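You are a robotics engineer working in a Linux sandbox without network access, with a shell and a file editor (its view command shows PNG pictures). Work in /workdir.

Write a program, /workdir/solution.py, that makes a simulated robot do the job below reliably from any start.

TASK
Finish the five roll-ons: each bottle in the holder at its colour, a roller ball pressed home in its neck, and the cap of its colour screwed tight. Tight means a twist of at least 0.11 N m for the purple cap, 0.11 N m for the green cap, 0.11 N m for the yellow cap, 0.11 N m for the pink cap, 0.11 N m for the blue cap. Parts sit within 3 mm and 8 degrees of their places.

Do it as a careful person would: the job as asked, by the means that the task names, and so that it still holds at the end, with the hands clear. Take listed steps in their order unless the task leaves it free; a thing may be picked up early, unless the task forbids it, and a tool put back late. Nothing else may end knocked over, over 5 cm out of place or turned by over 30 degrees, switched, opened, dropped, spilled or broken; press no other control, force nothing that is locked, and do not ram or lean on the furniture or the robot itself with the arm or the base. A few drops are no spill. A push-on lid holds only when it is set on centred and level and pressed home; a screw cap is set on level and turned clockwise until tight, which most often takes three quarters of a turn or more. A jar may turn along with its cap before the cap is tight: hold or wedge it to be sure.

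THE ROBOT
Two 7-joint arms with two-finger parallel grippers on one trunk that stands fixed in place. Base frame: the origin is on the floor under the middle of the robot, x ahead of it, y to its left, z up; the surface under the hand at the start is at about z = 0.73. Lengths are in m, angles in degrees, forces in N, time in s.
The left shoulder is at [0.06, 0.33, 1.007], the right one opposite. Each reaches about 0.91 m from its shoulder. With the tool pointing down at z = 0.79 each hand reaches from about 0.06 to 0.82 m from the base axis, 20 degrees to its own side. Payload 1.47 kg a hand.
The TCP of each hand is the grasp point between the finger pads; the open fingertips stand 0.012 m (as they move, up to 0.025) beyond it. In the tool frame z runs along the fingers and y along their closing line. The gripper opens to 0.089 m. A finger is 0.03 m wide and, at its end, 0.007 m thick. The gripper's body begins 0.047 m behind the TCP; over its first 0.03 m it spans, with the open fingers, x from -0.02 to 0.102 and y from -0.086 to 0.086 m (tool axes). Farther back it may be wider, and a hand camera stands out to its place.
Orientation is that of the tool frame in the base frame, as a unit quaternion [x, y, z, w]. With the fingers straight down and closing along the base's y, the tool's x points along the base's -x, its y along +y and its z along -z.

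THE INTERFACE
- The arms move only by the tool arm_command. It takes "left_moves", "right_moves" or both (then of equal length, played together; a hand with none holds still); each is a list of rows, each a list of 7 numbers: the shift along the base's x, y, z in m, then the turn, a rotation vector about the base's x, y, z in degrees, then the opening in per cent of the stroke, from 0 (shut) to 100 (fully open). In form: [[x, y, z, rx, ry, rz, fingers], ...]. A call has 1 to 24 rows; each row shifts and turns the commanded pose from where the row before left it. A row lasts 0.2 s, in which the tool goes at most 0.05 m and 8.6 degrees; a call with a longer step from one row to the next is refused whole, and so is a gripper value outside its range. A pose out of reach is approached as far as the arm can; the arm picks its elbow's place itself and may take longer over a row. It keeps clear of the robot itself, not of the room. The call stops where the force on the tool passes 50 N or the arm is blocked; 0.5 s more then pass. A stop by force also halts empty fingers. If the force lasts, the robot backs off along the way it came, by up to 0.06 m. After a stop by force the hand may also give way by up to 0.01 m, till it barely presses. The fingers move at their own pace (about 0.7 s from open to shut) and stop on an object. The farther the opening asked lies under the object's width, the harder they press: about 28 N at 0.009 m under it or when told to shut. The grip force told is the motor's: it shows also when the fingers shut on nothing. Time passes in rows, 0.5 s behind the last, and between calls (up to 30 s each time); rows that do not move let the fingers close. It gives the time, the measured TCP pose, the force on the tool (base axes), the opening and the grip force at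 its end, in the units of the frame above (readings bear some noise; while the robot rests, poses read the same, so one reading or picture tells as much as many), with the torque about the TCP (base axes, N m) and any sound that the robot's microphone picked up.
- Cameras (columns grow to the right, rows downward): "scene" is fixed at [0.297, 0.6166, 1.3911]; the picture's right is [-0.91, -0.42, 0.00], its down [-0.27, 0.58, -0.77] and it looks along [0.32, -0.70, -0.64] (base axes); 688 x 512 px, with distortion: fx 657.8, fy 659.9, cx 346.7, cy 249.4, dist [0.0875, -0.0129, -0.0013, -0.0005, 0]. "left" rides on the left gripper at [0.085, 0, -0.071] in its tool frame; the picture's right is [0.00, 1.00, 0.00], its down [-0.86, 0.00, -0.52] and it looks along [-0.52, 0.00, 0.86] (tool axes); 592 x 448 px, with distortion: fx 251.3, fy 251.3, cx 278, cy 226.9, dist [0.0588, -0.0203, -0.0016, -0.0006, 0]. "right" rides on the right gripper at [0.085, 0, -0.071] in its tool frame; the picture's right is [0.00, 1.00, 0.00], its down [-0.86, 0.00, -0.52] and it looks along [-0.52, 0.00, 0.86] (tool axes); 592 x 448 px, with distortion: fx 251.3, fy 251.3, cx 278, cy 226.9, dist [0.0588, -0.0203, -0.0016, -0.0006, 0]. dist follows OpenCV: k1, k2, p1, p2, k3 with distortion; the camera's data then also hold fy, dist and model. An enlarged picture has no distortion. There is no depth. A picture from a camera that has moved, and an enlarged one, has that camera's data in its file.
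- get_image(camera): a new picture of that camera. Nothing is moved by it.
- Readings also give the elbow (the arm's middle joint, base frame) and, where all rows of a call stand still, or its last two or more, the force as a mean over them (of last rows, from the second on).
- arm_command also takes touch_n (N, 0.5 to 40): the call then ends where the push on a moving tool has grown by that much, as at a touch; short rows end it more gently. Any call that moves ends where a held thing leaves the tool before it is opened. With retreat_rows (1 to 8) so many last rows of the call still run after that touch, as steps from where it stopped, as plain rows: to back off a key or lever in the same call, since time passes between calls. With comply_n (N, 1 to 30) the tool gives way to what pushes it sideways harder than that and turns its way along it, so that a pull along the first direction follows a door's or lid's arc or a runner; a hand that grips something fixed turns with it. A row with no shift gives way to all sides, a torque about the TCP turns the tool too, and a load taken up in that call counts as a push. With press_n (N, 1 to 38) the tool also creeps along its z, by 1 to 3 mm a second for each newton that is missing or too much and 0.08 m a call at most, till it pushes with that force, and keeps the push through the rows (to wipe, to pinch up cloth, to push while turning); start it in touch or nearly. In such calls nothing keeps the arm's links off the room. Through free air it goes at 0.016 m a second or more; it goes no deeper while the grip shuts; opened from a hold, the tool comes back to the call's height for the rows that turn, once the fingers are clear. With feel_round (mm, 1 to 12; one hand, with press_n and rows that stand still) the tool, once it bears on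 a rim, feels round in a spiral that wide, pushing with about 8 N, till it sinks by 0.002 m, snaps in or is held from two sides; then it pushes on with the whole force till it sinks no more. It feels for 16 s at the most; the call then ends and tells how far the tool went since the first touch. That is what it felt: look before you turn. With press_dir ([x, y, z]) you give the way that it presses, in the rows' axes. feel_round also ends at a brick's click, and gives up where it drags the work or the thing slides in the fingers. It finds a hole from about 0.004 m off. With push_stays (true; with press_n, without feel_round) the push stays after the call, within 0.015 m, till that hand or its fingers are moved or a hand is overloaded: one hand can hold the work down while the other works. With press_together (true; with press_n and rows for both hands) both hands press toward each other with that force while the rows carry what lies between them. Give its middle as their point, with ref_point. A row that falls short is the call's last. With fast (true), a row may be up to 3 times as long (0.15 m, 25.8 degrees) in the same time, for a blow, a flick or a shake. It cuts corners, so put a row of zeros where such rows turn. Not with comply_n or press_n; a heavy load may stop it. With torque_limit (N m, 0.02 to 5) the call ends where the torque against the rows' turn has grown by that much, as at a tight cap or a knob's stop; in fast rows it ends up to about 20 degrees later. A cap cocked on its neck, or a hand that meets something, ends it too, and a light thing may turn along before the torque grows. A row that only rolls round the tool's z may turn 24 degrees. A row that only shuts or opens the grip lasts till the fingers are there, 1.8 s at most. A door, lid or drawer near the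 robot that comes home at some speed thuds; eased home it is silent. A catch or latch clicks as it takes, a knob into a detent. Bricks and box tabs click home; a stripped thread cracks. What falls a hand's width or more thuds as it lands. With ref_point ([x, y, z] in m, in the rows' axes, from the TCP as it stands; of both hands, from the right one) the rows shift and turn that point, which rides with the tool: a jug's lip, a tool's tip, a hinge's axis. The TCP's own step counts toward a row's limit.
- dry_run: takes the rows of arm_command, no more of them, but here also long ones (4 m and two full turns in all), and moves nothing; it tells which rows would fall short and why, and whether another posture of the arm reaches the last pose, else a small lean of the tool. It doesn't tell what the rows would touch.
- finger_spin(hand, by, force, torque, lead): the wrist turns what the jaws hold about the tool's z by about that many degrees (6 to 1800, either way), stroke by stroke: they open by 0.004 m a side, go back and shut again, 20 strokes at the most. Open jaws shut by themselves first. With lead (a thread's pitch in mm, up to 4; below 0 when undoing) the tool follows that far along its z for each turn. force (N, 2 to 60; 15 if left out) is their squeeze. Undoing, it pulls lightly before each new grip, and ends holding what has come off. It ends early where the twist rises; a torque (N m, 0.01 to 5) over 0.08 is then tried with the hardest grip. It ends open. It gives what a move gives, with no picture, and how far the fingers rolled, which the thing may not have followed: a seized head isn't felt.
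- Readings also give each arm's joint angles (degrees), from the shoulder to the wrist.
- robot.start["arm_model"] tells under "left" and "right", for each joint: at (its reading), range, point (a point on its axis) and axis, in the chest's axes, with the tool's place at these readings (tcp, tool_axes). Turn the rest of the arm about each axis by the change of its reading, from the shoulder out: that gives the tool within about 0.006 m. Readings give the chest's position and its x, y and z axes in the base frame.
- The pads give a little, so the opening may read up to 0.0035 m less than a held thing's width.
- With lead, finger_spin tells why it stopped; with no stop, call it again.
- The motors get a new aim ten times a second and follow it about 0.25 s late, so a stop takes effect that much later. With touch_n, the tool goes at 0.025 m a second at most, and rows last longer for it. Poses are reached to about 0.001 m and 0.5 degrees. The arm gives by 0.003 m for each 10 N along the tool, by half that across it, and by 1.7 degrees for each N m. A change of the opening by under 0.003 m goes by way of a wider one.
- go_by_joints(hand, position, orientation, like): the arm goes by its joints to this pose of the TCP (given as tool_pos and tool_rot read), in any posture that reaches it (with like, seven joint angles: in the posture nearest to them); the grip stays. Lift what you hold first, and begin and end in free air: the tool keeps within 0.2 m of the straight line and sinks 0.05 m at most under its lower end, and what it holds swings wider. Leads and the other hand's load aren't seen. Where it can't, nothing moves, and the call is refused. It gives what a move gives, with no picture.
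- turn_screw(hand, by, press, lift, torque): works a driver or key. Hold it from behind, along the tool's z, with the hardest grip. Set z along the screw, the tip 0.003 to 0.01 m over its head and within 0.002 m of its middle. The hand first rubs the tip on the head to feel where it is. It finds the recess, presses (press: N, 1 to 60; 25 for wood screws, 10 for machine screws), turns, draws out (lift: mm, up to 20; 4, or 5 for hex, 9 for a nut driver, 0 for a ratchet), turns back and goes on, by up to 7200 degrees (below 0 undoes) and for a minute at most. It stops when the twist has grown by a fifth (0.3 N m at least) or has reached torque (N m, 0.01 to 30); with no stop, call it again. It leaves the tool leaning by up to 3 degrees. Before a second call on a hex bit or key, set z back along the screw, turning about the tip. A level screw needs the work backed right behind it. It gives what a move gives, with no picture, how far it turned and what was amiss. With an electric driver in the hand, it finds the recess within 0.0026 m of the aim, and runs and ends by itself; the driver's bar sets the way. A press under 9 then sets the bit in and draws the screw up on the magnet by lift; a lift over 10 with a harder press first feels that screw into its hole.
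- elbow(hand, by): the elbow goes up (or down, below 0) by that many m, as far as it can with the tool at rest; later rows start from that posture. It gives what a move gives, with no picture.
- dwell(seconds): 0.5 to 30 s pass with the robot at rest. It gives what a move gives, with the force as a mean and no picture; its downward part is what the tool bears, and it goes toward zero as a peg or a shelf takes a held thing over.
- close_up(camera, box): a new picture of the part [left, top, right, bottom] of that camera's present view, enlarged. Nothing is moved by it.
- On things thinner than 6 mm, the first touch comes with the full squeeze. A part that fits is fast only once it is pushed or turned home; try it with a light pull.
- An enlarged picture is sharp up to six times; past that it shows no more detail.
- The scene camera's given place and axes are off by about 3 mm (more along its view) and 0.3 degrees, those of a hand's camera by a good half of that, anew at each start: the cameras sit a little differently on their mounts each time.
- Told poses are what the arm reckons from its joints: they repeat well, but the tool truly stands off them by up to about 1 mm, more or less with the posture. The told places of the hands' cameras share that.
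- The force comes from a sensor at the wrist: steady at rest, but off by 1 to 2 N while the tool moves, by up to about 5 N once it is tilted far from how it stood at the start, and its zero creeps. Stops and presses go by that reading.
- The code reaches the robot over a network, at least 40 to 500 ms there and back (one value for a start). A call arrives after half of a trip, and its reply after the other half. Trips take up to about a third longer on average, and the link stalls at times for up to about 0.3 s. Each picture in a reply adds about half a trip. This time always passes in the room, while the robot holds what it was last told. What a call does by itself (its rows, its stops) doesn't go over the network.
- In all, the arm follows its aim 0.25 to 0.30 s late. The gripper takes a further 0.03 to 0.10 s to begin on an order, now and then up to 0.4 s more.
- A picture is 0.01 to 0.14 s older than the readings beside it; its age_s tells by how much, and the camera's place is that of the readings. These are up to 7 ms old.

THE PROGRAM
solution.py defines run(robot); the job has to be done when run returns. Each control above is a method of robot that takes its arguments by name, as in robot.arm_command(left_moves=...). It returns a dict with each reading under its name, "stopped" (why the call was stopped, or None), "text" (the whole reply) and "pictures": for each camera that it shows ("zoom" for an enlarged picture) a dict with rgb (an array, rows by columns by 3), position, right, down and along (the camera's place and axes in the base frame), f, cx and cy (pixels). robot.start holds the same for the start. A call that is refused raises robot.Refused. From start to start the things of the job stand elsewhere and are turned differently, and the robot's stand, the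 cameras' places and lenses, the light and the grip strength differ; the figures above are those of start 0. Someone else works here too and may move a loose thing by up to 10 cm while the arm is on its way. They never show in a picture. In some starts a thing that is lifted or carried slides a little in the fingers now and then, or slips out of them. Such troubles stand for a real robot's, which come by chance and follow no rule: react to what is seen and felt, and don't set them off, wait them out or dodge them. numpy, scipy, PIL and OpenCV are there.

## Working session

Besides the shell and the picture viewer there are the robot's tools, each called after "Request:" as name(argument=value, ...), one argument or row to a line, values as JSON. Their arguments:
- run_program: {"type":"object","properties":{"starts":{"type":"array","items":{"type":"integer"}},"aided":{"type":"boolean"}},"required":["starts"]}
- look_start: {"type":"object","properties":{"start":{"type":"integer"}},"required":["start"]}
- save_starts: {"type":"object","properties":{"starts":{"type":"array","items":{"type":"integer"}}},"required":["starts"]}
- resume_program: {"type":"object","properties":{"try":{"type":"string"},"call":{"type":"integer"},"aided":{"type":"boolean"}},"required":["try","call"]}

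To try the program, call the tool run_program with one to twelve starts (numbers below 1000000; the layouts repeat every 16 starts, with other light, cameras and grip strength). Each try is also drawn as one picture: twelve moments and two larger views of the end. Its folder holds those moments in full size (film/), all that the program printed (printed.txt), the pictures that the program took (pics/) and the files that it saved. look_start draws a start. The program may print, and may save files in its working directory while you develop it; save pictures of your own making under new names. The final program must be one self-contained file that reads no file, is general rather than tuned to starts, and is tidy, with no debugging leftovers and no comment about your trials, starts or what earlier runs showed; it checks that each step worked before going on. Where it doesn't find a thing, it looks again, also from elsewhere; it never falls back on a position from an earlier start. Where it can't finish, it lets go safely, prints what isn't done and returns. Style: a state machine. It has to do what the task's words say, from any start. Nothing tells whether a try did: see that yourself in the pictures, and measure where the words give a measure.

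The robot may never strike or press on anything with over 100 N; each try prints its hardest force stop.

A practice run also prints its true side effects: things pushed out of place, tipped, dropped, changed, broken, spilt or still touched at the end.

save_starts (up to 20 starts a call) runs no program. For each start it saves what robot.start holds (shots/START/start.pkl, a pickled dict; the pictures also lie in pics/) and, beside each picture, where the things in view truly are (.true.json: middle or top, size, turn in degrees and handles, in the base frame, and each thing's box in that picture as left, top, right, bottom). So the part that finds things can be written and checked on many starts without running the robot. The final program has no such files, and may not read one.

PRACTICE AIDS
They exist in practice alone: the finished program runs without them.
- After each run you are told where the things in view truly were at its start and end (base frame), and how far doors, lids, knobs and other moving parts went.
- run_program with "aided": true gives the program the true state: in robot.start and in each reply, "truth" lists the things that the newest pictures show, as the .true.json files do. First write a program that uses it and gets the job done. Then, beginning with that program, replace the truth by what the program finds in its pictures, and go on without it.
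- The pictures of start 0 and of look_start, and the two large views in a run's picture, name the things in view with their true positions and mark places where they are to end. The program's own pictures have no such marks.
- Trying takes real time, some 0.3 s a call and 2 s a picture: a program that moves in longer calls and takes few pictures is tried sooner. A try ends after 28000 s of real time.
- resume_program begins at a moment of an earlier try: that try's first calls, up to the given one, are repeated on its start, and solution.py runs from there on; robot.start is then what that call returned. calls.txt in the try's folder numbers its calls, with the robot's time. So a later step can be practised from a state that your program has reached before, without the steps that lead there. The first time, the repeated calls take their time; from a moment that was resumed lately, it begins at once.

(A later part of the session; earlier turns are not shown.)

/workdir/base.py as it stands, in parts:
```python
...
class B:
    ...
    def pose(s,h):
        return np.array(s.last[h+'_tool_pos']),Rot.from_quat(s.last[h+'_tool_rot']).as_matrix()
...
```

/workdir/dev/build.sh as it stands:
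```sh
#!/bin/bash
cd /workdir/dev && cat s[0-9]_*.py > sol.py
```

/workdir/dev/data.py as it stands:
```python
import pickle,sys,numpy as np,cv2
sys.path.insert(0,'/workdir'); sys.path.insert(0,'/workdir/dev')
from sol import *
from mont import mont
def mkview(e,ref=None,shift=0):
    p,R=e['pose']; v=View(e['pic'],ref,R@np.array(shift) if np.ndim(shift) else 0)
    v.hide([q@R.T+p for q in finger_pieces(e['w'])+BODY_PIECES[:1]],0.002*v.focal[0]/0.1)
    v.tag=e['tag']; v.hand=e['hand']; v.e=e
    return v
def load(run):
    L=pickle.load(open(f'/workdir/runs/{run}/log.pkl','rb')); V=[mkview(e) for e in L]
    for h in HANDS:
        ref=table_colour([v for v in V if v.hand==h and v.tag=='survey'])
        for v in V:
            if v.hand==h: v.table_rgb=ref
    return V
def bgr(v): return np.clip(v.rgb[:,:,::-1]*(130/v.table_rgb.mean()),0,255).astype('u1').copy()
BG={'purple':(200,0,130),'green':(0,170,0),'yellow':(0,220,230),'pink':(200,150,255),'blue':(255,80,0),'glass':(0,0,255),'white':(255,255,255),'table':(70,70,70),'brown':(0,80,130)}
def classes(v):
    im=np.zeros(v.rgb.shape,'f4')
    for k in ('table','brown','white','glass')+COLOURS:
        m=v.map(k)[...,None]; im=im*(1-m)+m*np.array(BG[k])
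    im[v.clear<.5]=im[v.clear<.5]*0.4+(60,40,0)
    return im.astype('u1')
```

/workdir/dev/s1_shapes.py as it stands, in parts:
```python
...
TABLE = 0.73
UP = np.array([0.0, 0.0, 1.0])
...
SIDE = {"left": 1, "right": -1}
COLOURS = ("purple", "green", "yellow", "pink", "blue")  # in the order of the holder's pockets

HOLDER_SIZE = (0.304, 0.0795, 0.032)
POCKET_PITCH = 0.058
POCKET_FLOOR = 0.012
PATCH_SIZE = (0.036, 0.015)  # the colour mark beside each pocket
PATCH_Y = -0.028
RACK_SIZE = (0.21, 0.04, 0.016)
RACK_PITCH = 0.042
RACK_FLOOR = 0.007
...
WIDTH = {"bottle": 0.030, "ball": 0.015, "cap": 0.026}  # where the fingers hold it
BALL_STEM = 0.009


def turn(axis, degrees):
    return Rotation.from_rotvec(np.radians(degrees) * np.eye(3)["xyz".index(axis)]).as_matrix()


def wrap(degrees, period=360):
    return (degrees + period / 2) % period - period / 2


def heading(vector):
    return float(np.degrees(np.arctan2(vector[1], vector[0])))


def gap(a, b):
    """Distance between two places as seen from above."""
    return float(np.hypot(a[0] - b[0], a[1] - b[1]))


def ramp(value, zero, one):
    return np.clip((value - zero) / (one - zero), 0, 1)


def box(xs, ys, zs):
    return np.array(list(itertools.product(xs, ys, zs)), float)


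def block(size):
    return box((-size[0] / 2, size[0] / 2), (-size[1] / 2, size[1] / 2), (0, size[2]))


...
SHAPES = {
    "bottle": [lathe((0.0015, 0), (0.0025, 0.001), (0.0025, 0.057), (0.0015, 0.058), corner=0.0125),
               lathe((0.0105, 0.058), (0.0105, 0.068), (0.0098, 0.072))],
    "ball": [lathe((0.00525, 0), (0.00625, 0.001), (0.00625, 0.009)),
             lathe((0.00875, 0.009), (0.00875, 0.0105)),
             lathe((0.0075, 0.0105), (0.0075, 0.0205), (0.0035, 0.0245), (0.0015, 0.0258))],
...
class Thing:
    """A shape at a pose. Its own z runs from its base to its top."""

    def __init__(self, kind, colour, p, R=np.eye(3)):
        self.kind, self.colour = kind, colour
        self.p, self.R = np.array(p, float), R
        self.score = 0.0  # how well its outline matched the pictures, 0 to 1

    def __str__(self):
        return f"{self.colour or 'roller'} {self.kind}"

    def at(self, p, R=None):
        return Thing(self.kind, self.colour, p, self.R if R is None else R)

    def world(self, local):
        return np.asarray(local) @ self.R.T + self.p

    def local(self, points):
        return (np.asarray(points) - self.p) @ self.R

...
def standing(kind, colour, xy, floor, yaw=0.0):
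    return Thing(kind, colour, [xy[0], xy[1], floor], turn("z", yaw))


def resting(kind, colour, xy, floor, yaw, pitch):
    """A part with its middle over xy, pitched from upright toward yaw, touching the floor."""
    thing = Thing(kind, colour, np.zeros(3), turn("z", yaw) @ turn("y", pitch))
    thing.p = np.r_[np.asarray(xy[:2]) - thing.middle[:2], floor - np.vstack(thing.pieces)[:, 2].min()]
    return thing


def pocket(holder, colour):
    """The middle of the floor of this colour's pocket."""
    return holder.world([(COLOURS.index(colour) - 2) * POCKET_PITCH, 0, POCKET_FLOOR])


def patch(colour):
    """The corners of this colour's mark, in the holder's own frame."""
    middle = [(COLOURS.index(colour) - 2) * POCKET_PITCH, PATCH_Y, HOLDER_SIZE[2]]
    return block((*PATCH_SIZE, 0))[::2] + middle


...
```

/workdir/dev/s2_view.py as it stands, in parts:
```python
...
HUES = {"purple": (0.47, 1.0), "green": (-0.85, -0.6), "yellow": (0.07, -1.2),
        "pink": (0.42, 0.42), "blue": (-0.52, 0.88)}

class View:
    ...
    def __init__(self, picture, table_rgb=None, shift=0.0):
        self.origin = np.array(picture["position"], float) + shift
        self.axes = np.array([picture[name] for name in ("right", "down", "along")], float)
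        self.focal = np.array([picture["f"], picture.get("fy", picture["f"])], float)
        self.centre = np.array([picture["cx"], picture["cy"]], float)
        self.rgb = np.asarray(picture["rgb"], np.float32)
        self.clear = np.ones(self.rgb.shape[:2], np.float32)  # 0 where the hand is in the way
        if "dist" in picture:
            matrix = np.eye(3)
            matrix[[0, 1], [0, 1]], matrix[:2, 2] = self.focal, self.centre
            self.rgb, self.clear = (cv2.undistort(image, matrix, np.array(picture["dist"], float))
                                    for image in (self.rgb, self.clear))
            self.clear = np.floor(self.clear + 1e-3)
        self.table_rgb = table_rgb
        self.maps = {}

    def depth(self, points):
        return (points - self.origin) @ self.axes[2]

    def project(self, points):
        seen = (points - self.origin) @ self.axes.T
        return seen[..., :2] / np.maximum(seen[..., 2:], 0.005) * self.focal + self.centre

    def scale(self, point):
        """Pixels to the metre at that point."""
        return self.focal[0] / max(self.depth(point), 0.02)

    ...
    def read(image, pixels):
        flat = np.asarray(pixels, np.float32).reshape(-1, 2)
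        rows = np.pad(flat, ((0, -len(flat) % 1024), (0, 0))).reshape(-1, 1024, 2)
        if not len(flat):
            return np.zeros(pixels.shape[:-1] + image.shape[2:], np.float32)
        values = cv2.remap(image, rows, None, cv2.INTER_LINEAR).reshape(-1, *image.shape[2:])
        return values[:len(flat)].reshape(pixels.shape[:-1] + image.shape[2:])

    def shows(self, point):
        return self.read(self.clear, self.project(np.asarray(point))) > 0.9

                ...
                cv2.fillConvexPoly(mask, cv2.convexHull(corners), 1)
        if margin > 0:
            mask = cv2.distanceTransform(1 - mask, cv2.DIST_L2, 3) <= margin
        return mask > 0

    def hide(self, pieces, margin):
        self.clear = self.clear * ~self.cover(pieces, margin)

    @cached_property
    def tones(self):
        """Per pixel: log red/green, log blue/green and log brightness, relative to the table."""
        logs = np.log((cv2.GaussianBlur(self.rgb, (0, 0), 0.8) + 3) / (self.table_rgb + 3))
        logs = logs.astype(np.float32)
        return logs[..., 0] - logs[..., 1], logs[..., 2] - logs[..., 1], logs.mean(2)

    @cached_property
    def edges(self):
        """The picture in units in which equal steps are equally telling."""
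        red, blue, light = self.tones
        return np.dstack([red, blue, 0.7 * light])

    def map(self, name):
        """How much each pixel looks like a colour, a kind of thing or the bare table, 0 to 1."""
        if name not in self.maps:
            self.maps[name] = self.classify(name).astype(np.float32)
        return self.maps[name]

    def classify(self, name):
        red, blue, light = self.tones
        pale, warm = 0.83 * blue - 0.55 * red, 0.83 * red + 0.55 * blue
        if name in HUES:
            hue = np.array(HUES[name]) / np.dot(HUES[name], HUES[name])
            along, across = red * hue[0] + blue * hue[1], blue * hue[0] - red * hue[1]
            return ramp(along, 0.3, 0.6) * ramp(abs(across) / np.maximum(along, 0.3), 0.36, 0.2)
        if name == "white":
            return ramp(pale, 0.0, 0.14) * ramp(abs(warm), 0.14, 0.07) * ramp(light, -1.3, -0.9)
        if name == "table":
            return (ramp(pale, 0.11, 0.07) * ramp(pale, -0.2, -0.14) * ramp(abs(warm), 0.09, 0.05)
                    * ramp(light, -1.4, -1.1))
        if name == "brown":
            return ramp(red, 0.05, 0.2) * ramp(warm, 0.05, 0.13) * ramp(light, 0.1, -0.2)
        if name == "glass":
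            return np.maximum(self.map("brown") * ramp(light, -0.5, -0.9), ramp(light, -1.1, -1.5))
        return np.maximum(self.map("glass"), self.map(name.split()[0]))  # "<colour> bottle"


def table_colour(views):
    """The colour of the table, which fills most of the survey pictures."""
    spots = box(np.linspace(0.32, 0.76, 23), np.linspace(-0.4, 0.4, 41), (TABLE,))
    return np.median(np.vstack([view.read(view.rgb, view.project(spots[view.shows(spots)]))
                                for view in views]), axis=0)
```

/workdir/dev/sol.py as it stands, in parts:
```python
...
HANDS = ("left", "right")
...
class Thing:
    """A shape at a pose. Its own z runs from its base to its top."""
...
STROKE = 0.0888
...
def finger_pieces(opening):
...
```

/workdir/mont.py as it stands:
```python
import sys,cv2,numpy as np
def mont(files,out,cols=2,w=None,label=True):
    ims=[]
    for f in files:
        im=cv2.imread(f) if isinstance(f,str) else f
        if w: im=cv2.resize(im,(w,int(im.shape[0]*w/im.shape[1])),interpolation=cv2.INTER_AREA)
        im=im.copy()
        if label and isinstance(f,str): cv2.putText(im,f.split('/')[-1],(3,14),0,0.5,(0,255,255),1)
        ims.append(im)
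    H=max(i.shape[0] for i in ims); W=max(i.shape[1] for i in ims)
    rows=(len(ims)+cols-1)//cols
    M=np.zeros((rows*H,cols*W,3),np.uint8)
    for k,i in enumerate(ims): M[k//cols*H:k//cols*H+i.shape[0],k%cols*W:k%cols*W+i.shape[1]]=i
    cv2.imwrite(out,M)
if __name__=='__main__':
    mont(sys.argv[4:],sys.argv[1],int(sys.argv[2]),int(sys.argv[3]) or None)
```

View /workdir/tmp/a.png

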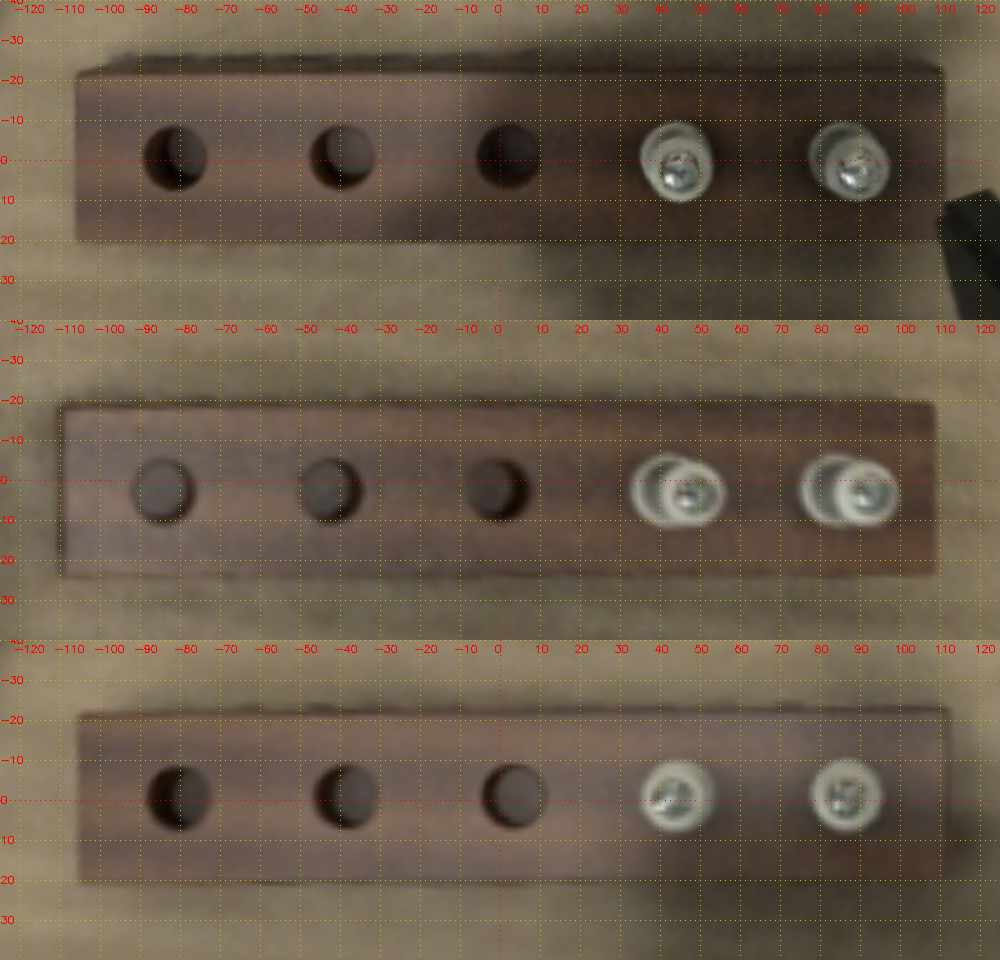

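```bash
cd /workdir && python3 - <<'E'
import re
s=open('dev/s1_shapes.py').read()
s=s.replace('RACK_SIZE = (0.21, 0.04, 0.016)','RACK_SIZE = (0.218, 0.043, 0.016)')
s=s.replace('''COLOURS = ("purple", "green", "yellow", "pink", "blue")  # in the order of the holder's pockets''','''COLOURS = ("purple", "green", "yellow", "pink", "blue")''')
s=s.replace('''    """A shape at a pose. Its own z runs from its base to its top."""
''','''    """A shape at a pose. Its own z runs from its base to its top.

    The holder's colour is the list of its marks, in the order of its pockets.
    """
''')
s=s.replace('''(COLOURS.index(colour) - 2) * POCKET_PITCH, 0, POCKET_FLOOR''','''(holder.colour.index(colour) - 2) * POCKET_PITCH, 0, POCKET_FLOOR''')
s=s.replace('''def patch(colour):
    """The corners of this colour's mark, in the holder's own frame."""
    middle = [(COLOURS.index(colour) - 2) * POCKET_PITCH, PATCH_Y, HOLDER_SIZE[2]]
    return block((*PATCH_SIZE, 0))[::2] + middle
''','''def patch(index):
    """The corners of a pocket's colour mark, in the holder's own frame."""
    return block((*PATCH_SIZE, 0))[::2] + [(index - 2) * POCKET_PITCH, PATCH_Y, HOLDER_SIZE[2]]
''')
s=s.replace('''BALL_STEM = 0.009
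''','''BALL_STEM = 0.009
LABEL = ((-0.0125, 0.0125), (0.020, 0.052))  # on each of a bottle's sides
''')
open('dev/s1_shapes.py','w').write(s)
s=open('dev/s2_view.py').read()
a=s.index('    @cached_property\n    def tones'); b=s.index('    def map(self')
s=s[:a]+'''    @cached_property
    def tones(self):
        """Per pixel: log red/green, log blue/green and log brightness, relative to the table.

        The table's hue is taken from nearby, as sunlight and lamps tint it unevenly.
        """
        logs = np.log((cv2.GaussianBlur(self.rgb, (0, 0), 0.8) + 3) / (self.table_rgb + 3))
        logs = logs.astype(np.float32)
        red, blue, light = logs[..., 0] - logs[..., 1], logs[..., 2] - logs[..., 1], logs.mean(2)
        bare = (self.bare_table(red, blue, light) * self.clear).astype(np.float32)
        small = cv2.resize(np.dstack([red * bare, blue * bare, bare]), None, fx=1 / 8, fy=1 / 8,
                           interpolation=cv2.INTER_AREA)
        small = cv2.GaussianBlur(small, (0, 0), self.focal[0] / 120)
        tint = cv2.resize(small[..., :2] / (small[..., 2:] + 0.02), red.shape[::-1])
        return red - tint[..., 0], blue - tint[..., 1], light

    @staticmethod
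    def bare_table(red, blue, light):
        pale, warm = 0.83 * blue - 0.55 * red, 0.83 * red + 0.55 * blue
        return (ramp(pale, 0.10, 0.06) * ramp(pale, -0.17, -0.11) * ramp(abs(warm), 0.08, 0.045)
                * ramp(light, -1.4, -1.1))

    @cached_property
    def contrast(self):
        """The picture with its hues stressed, for finding edges to a part of a pixel."""
        red, green, blue = cv2.split(cv2.GaussianBlur(self.rgb / self.table_rgb, (0, 0), 1.0))
        return np.dstack([2 * (red - green), 2 * (blue - green), green]).astype(np.float32)

'''+s[b:]
a=s.index('    def classify'); b=s.index('def table_colour')
s=s[:a]+'''    def classify(self, name):
        red, blue, light = self.tones
        pale, warm = 0.83 * blue - 0.55 * red, 0.83 * red + 0.55 * blue
        if name in HUES:
            hue = np.array(HUES[name]) / np.dot(HUES[name], HUES[name])
            along, across = red * hue[0] + blue * hue[1], blue * hue[0] - red * hue[1]
            like = ramp(along, 0.3, 0.6) * ramp(abs(across) / np.maximum(along, 0.3), 0.36, 0.2)
            rosy = ramp(red - 0.68 * blue, -0.03, 0.03)
            return like * {"pink": rosy, "purple": 1 - rosy}.get(name, 1)
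        if name == "colour":
            return np.max([self.map(colour) for colour in COLOURS], axis=0)
        if name == "white":
            return ramp(pale, 0.02, 0.12) * ramp(abs(warm), 0.14, 0.07) * ramp(light, -1.3, -0.9)
        if name == "table":
            return self.bare_table(red, blue, light)
        if name == "brown":
            return ramp(warm, 0.025, 0.08) * ramp(light, 0.3, 0.0) * (1 - self.map("colour"))
        if name == "dark":
            return ramp(light, -0.9, -1.3)
        if name == "glass":
            return np.maximum(self.map("brown") * ramp(light, -0.4, -0.8), ramp(light, -1.1, -1.5))
        return np.maximum(self.map("glass"), self.map(name.split()[0]))  # "<colour> bottle"


'''+s[b:]
s=s.replace('"pink": (0.42, 0.42)','"pink": (0.43, 0.41)')
s=s.replace('''        self.table_rgb = table_rgb
''','''        self.table_rgb = table_rgb
''')
open('dev/s2_view.py','w').write(s)
E
cat > dev/s3_fit.py <<'E'


# ---------------------------------------------------------------------------- fitting shapes

def outline(pieces, thing, view, count):
    """Points on the outline of these pieces: in the base frame, and their normals in the picture."""
    hulls = []
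    for piece in map(thing.world, pieces):
        pixels = view.project(piece)
        order = cv2.convexHull(pixels.astype(np.float32), returnPoints=False).ravel()
        side = np.roll(pixels[order], -1, axis=0) - pixels[order]
        length = np.hypot(*side.T) + 1e-9
        hulls.append((piece[order], pixels[order], length, side[:, ::-1] * (1, -1) / length[:, None]))
    spacing = max(hull[2].sum() for hull in hulls) / count
    points, normals = [], []
    for hull in hulls:
        corners, _, length, normal = hull
        ends = np.cumsum(length)
        along = np.arange(min(spacing, ends[-1]) / 2, ends[-1], spacing)
        index = np.searchsorted(ends, along)
        share = ((along - ends[index]) / length[index] + 1)[:, None]
        spots = corners[index] * (1 - share) + np.roll(corners, -1, axis=0)[index] * share
        pixels, outside = view.project(spots), np.ones(len(spots), bool)
        for other in hulls:
            if other is not hull:
                outside &= (pixels @ other[3].T - (other[1] * other[3]).sum(1)).max(1) > 0
        points.append(spots[outside])
        normals.append(normal[index][outside])
    return np.vstack(points), np.vstack(normals)


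def features(thing, view):
    """What outlines the thing shows in this view: (pieces, the map they stand out in, samples)."""
    if thing.kind == "holder":
        return [(SHAPES["holder"], "white", 100)] + [
            ([patch(index)], colour, 30) for index, colour in enumerate(thing.colour)]
    if thing.kind == "pads":
        return [([piece], "dark", 150) for piece in SHAPES["pads"]]
    if thing.kind != "bottle":
        return [(SHAPES[thing.kind], {"ball": "white", "rack": "brown"}.get(thing.kind, thing.colour), 70)]
    found = [(SHAPES["bottle"], thing.colour + " bottle", 80)]
    eye = thing.local(view.origin) - (0, 0, np.mean(LABEL[1]))
    for quarter in range(4):
        face = turn("z", 90 * quarter)
        if eye @ face[:, 0] - WIDTH["bottle"] / 2 > 0.25 * np.linalg.norm(eye):
            found.append(([box((WIDTH["bottle"] / 2,), *LABEL) @ face.T], thing.colour, 30))
    return found


def trace(thing, view, reach):
    """Yields each visible outline, with pixels along lines across it out to reach either side."""
    if view.depth(thing.middle) < 0.03:
        return
    for pieces, name, count in features(thing, view):
        points, normals = outline(pieces, thing, view, count)
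        step = np.maximum(reach * view.focal[0] / np.maximum(view.depth(points), 0.03), 3) / 8
        lines = (view.project(points)[:, None]
                 + normals[:, None] * (step[:, None] * np.arange(-10, 11))[..., None])
        seen = view.read(view.clear, lines[:, (6, 10, 14)]).min(1) > 0.9
        if seen.any():
            yield name, points[seen], normals[seen], step[seen], lines[seen], seen.mean()


def find_edges(view, name, lines, sharp):
    """Where along each line the edge lies, in steps from its middle, and how sure that is."""
    likeness, clear = view.read(view.map(name), lines), view.read(view.clear, lines)
    drop = (likeness[:, :-4] + likeness[:, 1:-3] - likeness[:, 3:-1] - likeness[:, 4:]) / 2
    drop = np.maximum(drop, 0) * np.minimum(clear[:, :-4], clear[:, 4:])
    sure, offsets = drop.max(1), np.arange(-8, 9)
    if sharp:
        colours = view.read(view.contrast, lines)
        sure = ramp(likeness[:, :7].mean(1) - likeness[:, -7:].mean(1), 0.05, 0.5) * clear.min(1)
        drop = np.linalg.norm(colours[:, 3:-1] - colours[:, 1:-3], axis=2)
    peak = (drop * np.exp(-offsets ** 2 / 128)).argmax(1)
    top = np.take_along_axis(drop, peak[:, None], 1)
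    crest = np.maximum(drop - 0.6 * top, 0) * (abs(np.arange(17) - peak[:, None]) <= 4)
    return (crest @ offsets) / (crest.sum(1) + 1e-9), sure


def slide(direction, spread):
    return np.r_[direction, 0, 0, 0] * spread


def pivot(axis, spread):
    return np.r_[0, 0, 0, axis] * np.radians(spread)


def fit(thing, views, freedoms, reaches, sharp=False):
    """Moves the thing within its freedoms till its outlines lie on the edges in the pictures.

    A freedom is a slide or a pivot, as long as the thing may plausibly be off that way.
    """
    freedoms = np.array(freedoms)
    amounts = np.zeros(len(freedoms))
    for reach in reaches:
        rows, misses, weights = [], [], []
        for view in views:
            for name, points, normals, step, lines, _ in trace(thing, view, reach):
                offset, sure = find_edges(view, name, lines, sharp)
                moves = freedoms[:, None, :3] + np.cross(freedoms[:, None, 3:], points - thing.middle)
                pixels = (view.project(points + 1e-3 * moves) - lines[:, 10]) * 1e3
                rows.append((pixels * normals).sum(2).T / step[:, None])
                misses.append(offset)
                weights.append(sure)
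        if not rows:
            break
        rows, misses, weights = np.vstack(rows), np.concatenate(misses), np.concatenate(weights)
        change = np.zeros(len(freedoms))
        for tolerance in (8, 4, 2.5, 2):
            trusted = rows.T * (weights / (1 + ((misses - rows @ change) / tolerance) ** 2) ** 2 / 16)
            change = np.linalg.solve(trusted @ rows + np.eye(len(freedoms)), trusted @ misses - amounts)
        amounts += change
        twist = change @ freedoms
        spin = Rotation.from_rotvec(twist[3:]).as_matrix()
        thing = thing.at(thing.middle + twist[:3] + spin @ (thing.p - thing.middle), spin @ thing.R)
    thing.score = match(thing, views)
    return thing


def match(thing, views, reach=0.002):
    """How well the thing's outlines agree with the pictures, 0 to 1."""
    total = count = 0.0
    for view in views:
        for name, _, _, _, lines, _ in trace(thing, view, reach):
            likeness = view.read(view.map(name), lines[:, (3, 5, 15, 17)])
            total += (likeness[:, :2].mean(1) - likeness[:, 2:].mean(1)).sum()
            count += len(lines)
    return total / max(count, 40)


def on_floor(thing):
    """The freedoms of a thing that rests on a level surface."""
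    level = [slide((1, 0, 0), 0.02), slide((0, 1, 0), 0.02)]
    round_ = thing.kind in ("ball", "cap") and not thing.lying
    return level if round_ else level + [pivot(UP, 30)]
E
cat > dev/s4_find.py <<'E'


# ---------------------------------------------------------------------------- finding things

CELL = 0.002
GRID_X, GRID_Y = np.arange(0.2, 1.0, CELL), np.arange(-0.6, 0.66, CELL)
GRID = np.dstack(np.meshgrid(GRID_X, GRID_Y, indexing="ij"))
LYING_PITCH = {"bottle": 90, "ball": 97, "cap": 90}
GOOD_MATCH = {"bottle": 0.4, "ball": 0.35, "cap": 0.5, "holder": 0.3, "rack": 0.3}


def cell(points):
    index = np.round((np.asarray(points)[..., :2] - (GRID_X[0], GRID_Y[0])) / CELL).astype(int)
    return np.clip(index[..., 0], 0, len(GRID_X) - 1), np.clip(index[..., 1], 0, len(GRID_Y) - 1)


def heights(things):
    """For each cell of the grid, the height of the table or of the highest of these things."""
    result = np.full(GRID.shape[:2], TABLE, np.float32)
    for piece in sorted((p for thing in things for p in thing.pieces), key=lambda p: p[:, 2].max()):
        corners = ((piece[:, 1::-1] - (GRID_Y[0], GRID_X[0])) / CELL * 16).round().astype(np.int32)
        cv2.fillConvexPoly(result, cv2.convexHull(corners), float(piece[:, 2].max()), shift=4)
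    return result


def votes(views, name, level):
    """For each cell, how much the pictures agree that it holds this class at that height."""
    points = np.dstack([GRID, np.broadcast_to(level, GRID.shape[:2])]).astype(np.float32)
    total, weight = np.zeros(GRID.shape[:2], np.float32), 1e-3
    for view in views:
        pixels = view.project(points)
        seen = view.read(view.clear, pixels) / np.maximum(view.depth(points), 0.05)
        total, weight = total + seen * view.read(view.map(name), pixels), weight + seen
    return (total / weight).astype(np.float32)


def blur(image, radius):
    return cv2.GaussianBlur(image, (0, 0), radius / CELL)


def peaks(image, count, least):
    found = np.argwhere((image >= cv2.dilate(image, np.ones((11, 11)))) & (image > least))
    found = found[np.argsort(-image[tuple(found.T)])][:count]
    return [GRID[i, j] for i, j in found]


def best_placement(terms):
    """The place and yaw at which a pattern of (map, offset) terms sums highest."""
    best = (-np.inf, None, None)
    for yaw in range(0, 360, 3):
        total = 0
        for image, offset in terms:
            steps = np.round(turn("z", yaw)[:2, :2] @ offset / (2 * CELL)).astype(int)
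            total = total + np.roll(image[::2, ::2], -steps, (0, 1))
        if total.max() > best[0]:
            best = (total.max(), GRID[::2, ::2][np.unravel_index(total.argmax(), total.shape)], yaw)
    return best[1:]


def find_holder(views):
    top = TABLE + HOLDER_SIZE[2]
    marks, body = blur(votes(views, "colour", top), 0.004), blur(votes(views, "white", top), 0.004)
    along = (np.arange(5) - 2) * POCKET_PITCH
    xy, yaw = best_placement([(marks, (x, PATCH_Y)) for x in along]
                             + [(0.5 * body, (x, -PATCH_Y)) for x in along]
                             + [(-0.5 * body, (x, y)) for x in along[::2] for y in (-0.05, 0.05)])
    holder = standing("holder", None, xy, TABLE, yaw)
    spots = cell(holder.world([patch(index).mean(0) for index in range(5)]))
    reading = np.array([blur(votes(views, colour, top), 0.004)[spots] for colour in COLOURS])
    order = max(itertools.permutations(range(5)), key=lambda order: reading[order, range(5)].sum())
    holder.colour = [COLOURS[index] for index in order]
    holder = fit(holder, views, on_floor(holder), (0.01, 0.006, 0.004))
    return holder if holder.score > GOOD_MATCH["holder"] else None


def find_rack(views):
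    wood = blur(votes(views, "brown", TABLE + RACK_SIZE[2]), 0.004)
    along = (np.arange(6) - 2.5) * 0.04
    xy, yaw = best_placement([(wood, (x, y)) for x in along for y in (-0.01, 0.01)]
                             + [(-wood, (x, y)) for x in along for y in (-0.033, 0.033)]
                             + [(-2 * wood, (x, 0)) for x in (-0.122, 0.122)])
    rack = standing("rack", None, xy, TABLE, yaw)
    rack = fit(rack, views, on_floor(rack), (0.01, 0.006, 0.004))
    return rack if rack.score > GOOD_MATCH["rack"] else None


def likely_places(kind, colour, views, floor):
    """A map that is high where such a part may be, whichever way up."""
    if kind == "ball":
        white = votes(views, "white", floor + 0.009)
        return blur(white, 0.004) - 1.5 * blur(white, 0.014)
    if kind == "cap":
        return blur(votes(views, colour, floor + 0.013), 0.006)
    label = blur(votes(views, colour, floor + 0.015) + votes(views, colour, floor + 0.025), 0.005)
    glass = blur(votes(views, "glass", floor + 0.008) + votes(views, "glass", floor + 0.05), 0.008)
    return np.sqrt(label * glass * blur(votes(views, colour + " bottle", floor + 0.015), 0.008)) / 2


def settle(kind, colour, xy, views, floor, rack):
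    """The pose, standing or lying, in which such a part near xy best explains the pictures."""
    level = float(floor[cell(xy)])
    views = [view for view in views if view.shows(np.r_[xy, level + 0.01])]
    views = sorted(views, key=lambda view: -view.scale(np.r_[xy, level]))[:4]
    stand = level
    if kind == "ball" and rack is not None:
        holes = rack.world(box((np.arange(5) - 2) * RACK_PITCH, (0,), (0,)))
        if min(gap(hole, xy) for hole in holes) < 0.009:
            stand = TABLE + RACK_FLOOR

    def best(guesses):
        return max((fit(guess, views, on_floor(guess), (0.008, 0.005, 0.003)) for guess in guesses),
                   key=lambda thing: thing.score)

    thing = best(standing(kind, colour, xy, stand, yaw) for yaw in ((0, 30, 60) if kind == "bottle" else (0,)))
    lying = best(resting(kind, colour, xy, level, yaw, LYING_PITCH[kind]) for yaw in range(0, 360, 45))
    return lying if lying.score > thing.score + 0.02 else thing
E
dev/build.sh && cat > tmp/t3.py <<'E'
import sys,time; sys.path.insert(0,'/workdir/dev')
from data import *
for s in (0,1,4,6,10,11):
    t0=time.time()
    V=[v for v in load(f'008_start{s}') if v.tag=='survey']; T=V[0].e['truth']
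    H=find_holder(V); K=find_rack(V); t=[t for t in T if 'holder' in t['name']][0]
    print(s,'holder',H.colour==list(COLOURS),((H.p-t['centre'])[:2]*1000).round(1),round(wrap(heading(H.R[:,0])-t['yaw']),1),round(H.score,2),'rack',K and (K.p.round(3),round(K.score,2)),round(time.time()-t0,1))
    floor=heights([H,K])
    for kind,cols in (('bottle',COLOURS),('cap',COLOURS),('ball',[None])):
      for c in cols:
        M=likely_places(kind,c,V,floor); out=[]
        for xy in peaks(M,9 if kind=='ball' else 3,0.08):
            th=settle(kind,c,xy,V,floor,K)
            tt=min([t for t in T if t['name']==str(th)],key=lambda t:gap(t['centre'],th.middle)); d=gap(tt['centre'],th.middle)*1000
            out.append(f"{M[cell(xy)]:.2f}/{th.score:.2f}{'L' if th.lying else ''}"+(f"({d:.1f}{',%.0f'%wrap(heading(th.R[:,0])-tt['yaw'],90) if kind=='bottle' else ''}{'L' if tt['tilt']>20 else ''})" if d<10 else '[%.2f %.2f]'%tuple(xy)))
        print('  ',kind,c,*out)
    print(round(time.time()-t0,1))
E
python3 tmp/t3.py
```

```text
0 holder True [-1.1 -1.9] 0.8 0.62 rack (array([ 0.732, -0.025,  0.73 ]), np.float32(0.75)) 1.9
   bottle purple 0.40/0.64(2.7,-0) 0.19/0.23[0.63 -0.27] 0.19/0.21L[0.86 0.57]
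   bottle green 0.41/0.50(2.2,5) 0.21/0.23[0.58 -0.21] 0.13/0.15[0.86 0.59]
   bottle yellow 0.50/0.55(2.5,5) 0.12/0.34L[0.86 0.62]
   bottle pink 0.65/0.67(2.3,0) 0.31/0.30L[0.86 0.56] 0.21/0.26[0.65 -0.22]
   bottle blue 0.43/0.57(1.2,8) 0.24/0.12[0.23 0.15] 0.17/0.10[0.23 -0.26]
   cap purple 0.93/0.76(2.6) 0.60/0.26L[0.51 0.25] 0.55/0.27L[0.58 0.12]
   cap green 0.93/0.82(2.4) 0.53/0.24L[0.59 0.06] 0.40/0.13[0.76 0.15]
   cap yellow 0.94/0.70(2.1) 0.65/0.29L[0.61 0.30] 0.60/0.30[0.61 0.47]
   cap pink 0.95/0.76(2.6) 0.75/0.30L[0.38 0.10] 0.56/0.47L[0.86 0.57]
   cap blue 0.93/0.80(2.2) 0.59/0.38L[0.61 -0.11] 0.48/0.24[0.72 0.22]
   ball None 0.55/0.76(2.3) 0.52/0.73(2.3) 0.50/0.74L(3.4L) 0.49/0.72(1.2) 0.47/0.69(2.5) 0.45/0.60L[0.67 0.42] 0.45/0.59[0.84 0.64] 0.44/0.58L[0.73 0.42] 0.42/0.36L[0.77 0.64]
8.9
1 holder True [-1.6 -2.3] 0.4 0.67 rack (array([0.668, 0.038, 0.73 ]), np.float32(0.84)) 1.8
   bottle purple 0.50/0.54(1.2,-1) 0.22/0.29L[0.68 -0.22] 0.12/0.22[0.81 0.62]
   bottle green 0.32/0.19[0.67 -0.11] 0.25/0.37(0.2,-4)
   bottle yellow 0.32/0.60(1.6,5)
   bottle pink 0.52/0.60(1.6,1) 0.27/0.21[0.81 0.61] 0.17/0.31[0.49 0.36]
   bottle blue 0.44/0.54(0.5,-1) 0.11/0.29[0.38 -0.19] 0.08/0.33L[0.81 0.64]
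   cap purple 0.94/0.77(1.6) 0.61/0.29L[0.53 0.18] 0.53/0.32L[0.49 0.38]
   cap green 0.92/0.76(2.4) 0.59/0.28L[0.52 0.12] 0.35/0.18L[0.69 0.23]
   cap yellow 0.95/0.86(2.7) 0.66/0.33[0.56 0.52] 0.60/0.24[0.56 0.46]
   cap pink 0.94/0.79(2.3) 0.63/0.33L[0.52 0.01] 0.54/0.29L[0.47 0.29]
   cap blue 0.95/0.78(2.3) 0.64/0.33L[0.52 -0.05] 0.42/0.17L[0.61 0.27]
   ball None 0.54/0.80(1.3L) 0.48/0.74(3.1) 0.48/0.63L[0.68 0.47] 0.47/0.63(3.9) 0.47/0.63(2.9) 0.46/0.64L[0.20 0.43] 0.43/0.63(1.7) 0.42/0.53[0.62 0.47] 0.38/0.54L[0.20 -0.43]
8.1
4 holder True [ 3.7 -1.5] -0.0 0.54 rack (array([ 0.672, -0.061,  0.73 ]), np.float32(0.67)) 1.7
   bottle purple 0.51/0.59(2.2,-1) 0.24/0.28[0.69 -0.28] 0.11/0.14L[0.81 0.52]
   bottle green 0.41/0.51(3.0,5) 0.17/0.20[0.59 -0.26] 0.11/0.20[0.81 0.55]
   bottle yellow 0.50/0.51(2.2,2) 0.21/0.16[0.81 0.57] 0.08/0.07[0.56 0.43]
   bottle pink 0.50/0.57(1.8,3) 0.19/0.18L[0.81 0.51] 0.15/0.32[0.61 0.19]
   bottle blue 0.50/0.48(3.6,1) 0.15/0.25[0.52 -0.26] 0.09/0.10L[0.81 0.54]
   cap purple 0.92/0.68(3.3) 0.65/0.16L[0.61 0.19] 0.64/0.24L[0.55 -0.10]
   cap green 0.93/0.76(2.3) 0.57/0.20[0.52 -0.05] 0.41/0.25[0.68 0.15]
   cap yellow 0.95/0.74(2.4) 0.66/0.26L[0.60 0.29] 0.55/0.19L[0.49 0.00]
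   cap pink 0.93/0.67(3.3) 0.66/0.28[0.50 0.22] 0.58/0.29L[0.81 0.52]
   cap blue 0.93/0.65(2.1) 0.63/0.24L[0.43 0.10] 0.52/0.17L[0.63 0.09]
   ball None 0.52/0.75(2.9) 0.50/0.59(3.1) 0.48/0.68(3.3) 0.48/0.62(2.8) 0.45/0.57(4.6) 0.43/0.57L[0.69 0.36] 0.42/0.35L[0.72 0.63] 0.41/0.40[0.72 0.60] 0.40/0.37L[0.66 0.66]
8.2
6 holder True [1.1 0.1] 0.3 0.71 rack (array([ 0.771, -0.009,  0.73 ]), np.float32(0.9)) 1.5
   bottle purple 0.46/0.68(1.9,0) 0.14/0.23[0.76 -0.32]
   bottle green 0.30/0.57(1.4,0) 0.17/0.22[0.65 -0.23]
   bottle yellow 0.51/0.61(2.3,-4) 0.13/0.13[0.66 0.41]
   bottle pink 0.53/0.71(1.7,0) 0.22/0.39[0.54 0.32] 0.22/0.05L[0.25 0.22]
   bottle blue 0.50/0.78(2.1,-0) 0.26/0.07[0.24 0.15] 0.19/0.09L[0.25 -0.00]
   cap purple 0.92/0.97(1.3) 0.60/0.25L[0.53 -0.09] 0.42/0.20L[0.54 0.31]
   cap green 0.93/0.86(1.1) 0.58/0.25L[0.56 -0.04] 0.24/0.13[0.78 0.22]
   cap yellow 0.94/0.92(1.0) 0.58/0.29L[0.66 0.47] 0.58/0.26L[0.59 0.01]
   cap pink 0.94/0.90(1.3) 0.70/0.27L[0.63 0.29] 0.53/0.25L[0.62 0.06]
   cap blue 0.91/0.79(0.9) 0.70/0.25L[0.65 0.11] 0.41/0.20L[0.69 0.25]
   ball None 0.51/0.80(0.5) 0.48/0.81(0.3) 0.45/0.83(0.6) 0.44/0.74(1.1) 0.43/0.49L[0.79 0.42] 0.42/0.40[0.82 0.64] 0.42/0.47[0.73 0.42] 0.41/0.24L[0.82 0.62] 0.41/0.36L[0.76 0.64]
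7.7
10 holder True [0.8 1.6] -0.7 0.57 rack (array([ 0.675, -0.062,  0.73 ]), np.float32(0.8)) 1.6
   bottle purple 0.57/0.61(2.3,-1) 0.23/0.19L[0.81 0.52] 0.20/0.22[0.55 -0.20]
   bottle green 0.45/0.37(5.2,6) 0.20/0.23[0.81 0.55] 0.15/0.19[0.48 -0.14]
   bottle yellow 0.49/0.50(3.4,1) 0.34/0.24L[0.81 0.56] 0.10/0.11[0.56 0.43]
   bottle pink 0.60/0.56(2.8,-5) 0.32/0.21L[0.81 0.51] 0.25/0.36[0.65 0.20]
   bottle blue 0.50/0.48(3.4,-8) 0.20/0.23[0.54 -0.24] 0.19/0.20[0.81 0.54]
   cap purple 0.92/0.71(2.1) 0.64/0.27[0.65 0.20] 0.45/0.28L[0.81 0.53]
   cap green 0.85/0.68(1.9) 0.38/0.18[0.69 0.15] 0.38/0.30L[0.81 0.55]
   cap yellow 0.95/0.86(2.1) 0.72/0.29[0.81 0.21] 0.53/0.26[0.50 0.42]
   cap pink 0.94/0.83(2.8) 0.62/0.29[0.45 0.12] 0.55/0.25L[0.81 0.52]
   cap blue 0.92/0.75(2.6) 0.48/0.24L[0.51 0.17] 0.43/0.25L[0.57 -0.06]
   ball None 0.52/0.74(1.6) 0.50/0.77(3.5) 0.49/0.75(2.0) 0.47/0.73(1.6) 0.45/0.61L[0.69 0.36] 0.45/0.57[0.63 0.37] 0.43/0.59L(5.1L) 0.40/0.61L[0.20 0.43] 0.39/0.33L[0.72 0.63]
8.2
11 holder True [2.1 1.3] -0.2 0.73 rack (array([0.576, 0.156, 0.73 ]), np.float32(0.73)) 1.5
   bottle purple 0.52/0.71(2.9,2) 0.16/0.20[0.52 -0.10] 0.09/0.12[0.82 0.24]
   bottle green 0.46/0.23L[0.52 -0.53] 0.40/0.61(4.0,0) 0.19/0.21[0.68 0.00]
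   bottle yellow 0.61/0.66(3.2,2) 0.18/0.14[0.56 0.63] 0.13/0.18[0.60 -0.01]
   bottle pink 0.65/0.79(3.1,-3) 0.19/0.24[0.62 -0.07] 0.19/0.46[0.56 0.34]
   bottle blue 0.62/0.31L[0.34 -0.53] 0.43/0.60(4.5,3) 0.15/0.24[0.38 -0.10]
   cap purple 0.87/0.78(0.7) 0.51/0.22L[0.48 0.01] 0.51/0.22L[0.56 0.35]
   cap green 0.92/0.80(1.8) 0.75/0.22[0.52 -0.54] 0.53/0.19L[0.48 0.07]
   cap yellow 0.94/0.76(1.1) 0.85/0.38[0.59 0.50] 0.70/0.30[0.56 0.62]
   cap pink 0.86/0.63(0.7) 0.64/0.38L[0.37 0.38] 0.52/0.21L[0.48 0.18]
   cap blue 0.93/0.89(0.7) 0.79/0.27[0.33 -0.54] 0.58/0.28[0.48 0.24]
   ball None 0.50/0.71(3.4) 0.49/0.64(1.4) 0.49/0.78(4.1) 0.48/0.62(0.6) 0.46/0.54L(5.1L) 0.46/0.69L[0.69 0.57] 0.45/0.61[0.63 0.57] 0.38/0.64L[0.20 0.43] 0.36/0.40L[0.20 0.48]
8.7
```

```bash
cd /workdir && cat >> dev/data.py <<'E'
def draw(v,things,im=None,reach=0.002,sharp=True):
    im=bgr(v) if im is None else im
    for th in things:
        for name,pts,nor,step,lines,_ in trace(th,v,reach):
            off,sure=find_edges(v,name,lines,sharp)
            for l,n,s,o,u in zip(lines,nor,step,off,sure):
                cv2.circle(im,tuple((l[10]*8).round().astype(int)),5,(0,255,0),-1,cv2.LINE_AA,3)
                if u>.3: cv2.circle(im,tuple(((l[10]+n*s*o)*8).round().astype(int)),5,(0,0,255),-1,cv2.LINE_AA,3)
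    return im
E
cat > tmp/t4.py <<'E'
import sys,time; sys.path.insert(0,'/workdir/dev')
from data import *
f=finger_pieces(STROKE); SHAPES['pads']=f[0:2]+f[4:6]
import sol
def features(thing,view,old=sol.features):
    return [(SHAPES['pads'][:2],'dark',150),(SHAPES['pads'][2:],'dark',150)] if thing.kind=='pads' else old(thing,view)
sol.features=features
ims=[]
for s in (0,1,4,6,10,11):
    V=load(f'008_start{s}')
    for h in HANDS:
        out=[]
        for v in V:
            if v.tag=='fingers' and v.hand==h:
                v.clear[:]=1; p,R=v.e['pose']; th=Thing('pads',None,p,R)
                fr=[slide(R[:,k],0.003) for k in range(3)]
                th=fit(th,[v],fr,(0.004,0.003,0.002)); th=fit(th,[v],fr,(0.001,0.001),True)
                out.append((((th.p-p)@R*1000).round(2),round(float(th.score),2),((v.origin-p)@R*1000).round(1)))
                if s in (0,10) and h=='left':
                    im=draw(v,[th]); ims.append(cv2.resize(np.hstack([im[60:260,20:170],im[60:260,-190:-40]]),None,fx=3,fy=3,interpolation=cv2.INTER_CUBIC))
        print(s,h,*out)
mont(ims,'tmp/a.png',2)
E
python3 tmp/t4.py
```

```text
0 left (array([-0.92, -0.12, -1.42]), 0.44, array([ 84.7,   0.6, -70.4])) (array([-1.19, -1.26, -0.97]), 0.88, array([ 84.6,  -0.2, -70.1]))
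0 right (array([ 1.21,  1.2 , -0.67]), 0.74, array([ 84.8,   0.3, -69.8])) (array([ 1.73,  0.73, -0.73]), 0.62, array([ 85.3,  -0.1, -69.7]))
1 left (array([ 0.59, -0.6 , -2.23]), 0.47, array([ 85.3,   0.1, -70.7])) (array([-0.6 , -0.42, -2.2 ]), 0.45, array([ 84.7,  -0.1, -70.4]))
1 right (array([-0.33, -0.56, -0.41]), 0.43, array([ 85.2,   0.2, -70. ])) (array([ 0.62, -0.49, -0.5 ]), 0.49, array([ 85. ,  -0.3, -70.2]))
4 left (array([ 2.08,  0.07, -3.97]), 0.57, array([ 84.5,  -0.6, -70.5])) (array([ 3.07,  0.13, -3.68]), 0.91, array([ 85.7,  -0.2, -70.4]))
4 right (array([ 3.42,  0.66, -0.31]), 0.8, array([ 85.1,  -0.1, -69.3])) (array([ 4.44,  0.93, -0.42]), 0.62, array([ 86. ,  -0. , -69.4]))
6 left (array([ 2.19,  0.  , -2.86]), 0.57, array([ 85.2,   1.1, -70.4])) (array([ 0.81, -1.  , -3.54]), 0.92, array([ 84. ,  -0.2, -70.3]))
6 right (array([ 2.33,  1.17, -1.77]), 0.61, array([ 85.1,   0.2, -69.6])) (array([ 1.4 ,  1.16, -2.03]), 0.95, array([ 84.8,  -0.3, -69.9]))
10 left (array([ 0.45, -1.11, -0.07]), 0.71, array([ 85.6,  -0.4, -70.5])) (array([-0.94, -0.47, -0.32]), 0.86, array([ 84.3,   0.3, -71.3]))
10 right (array([-2.34, -0.02,  0.42]), 0.73, array([ 85.2,  -0.3, -70. ])) (array([-2.95,  0.47,  0.5 ]), 0.84, array([ 84.8,  -0.3, -70. ]))
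11 left (array([ 2.41, -1.53, -3.18]), 0.74, array([ 84.1,  -0.6, -70.7])) (array([ 3.6 , -1.69, -3.17]), 0.94, array([ 85.7,  -0.9, -70.5]))
11 right (array([-0.66, -0.36,  0.79]), 0.66, array([ 84.5,   0.1, -69.8])) (array([ 0.05, -1.05,  1.23]), 0.89, array([ 85.5,  -0.4, -69.8]))
```

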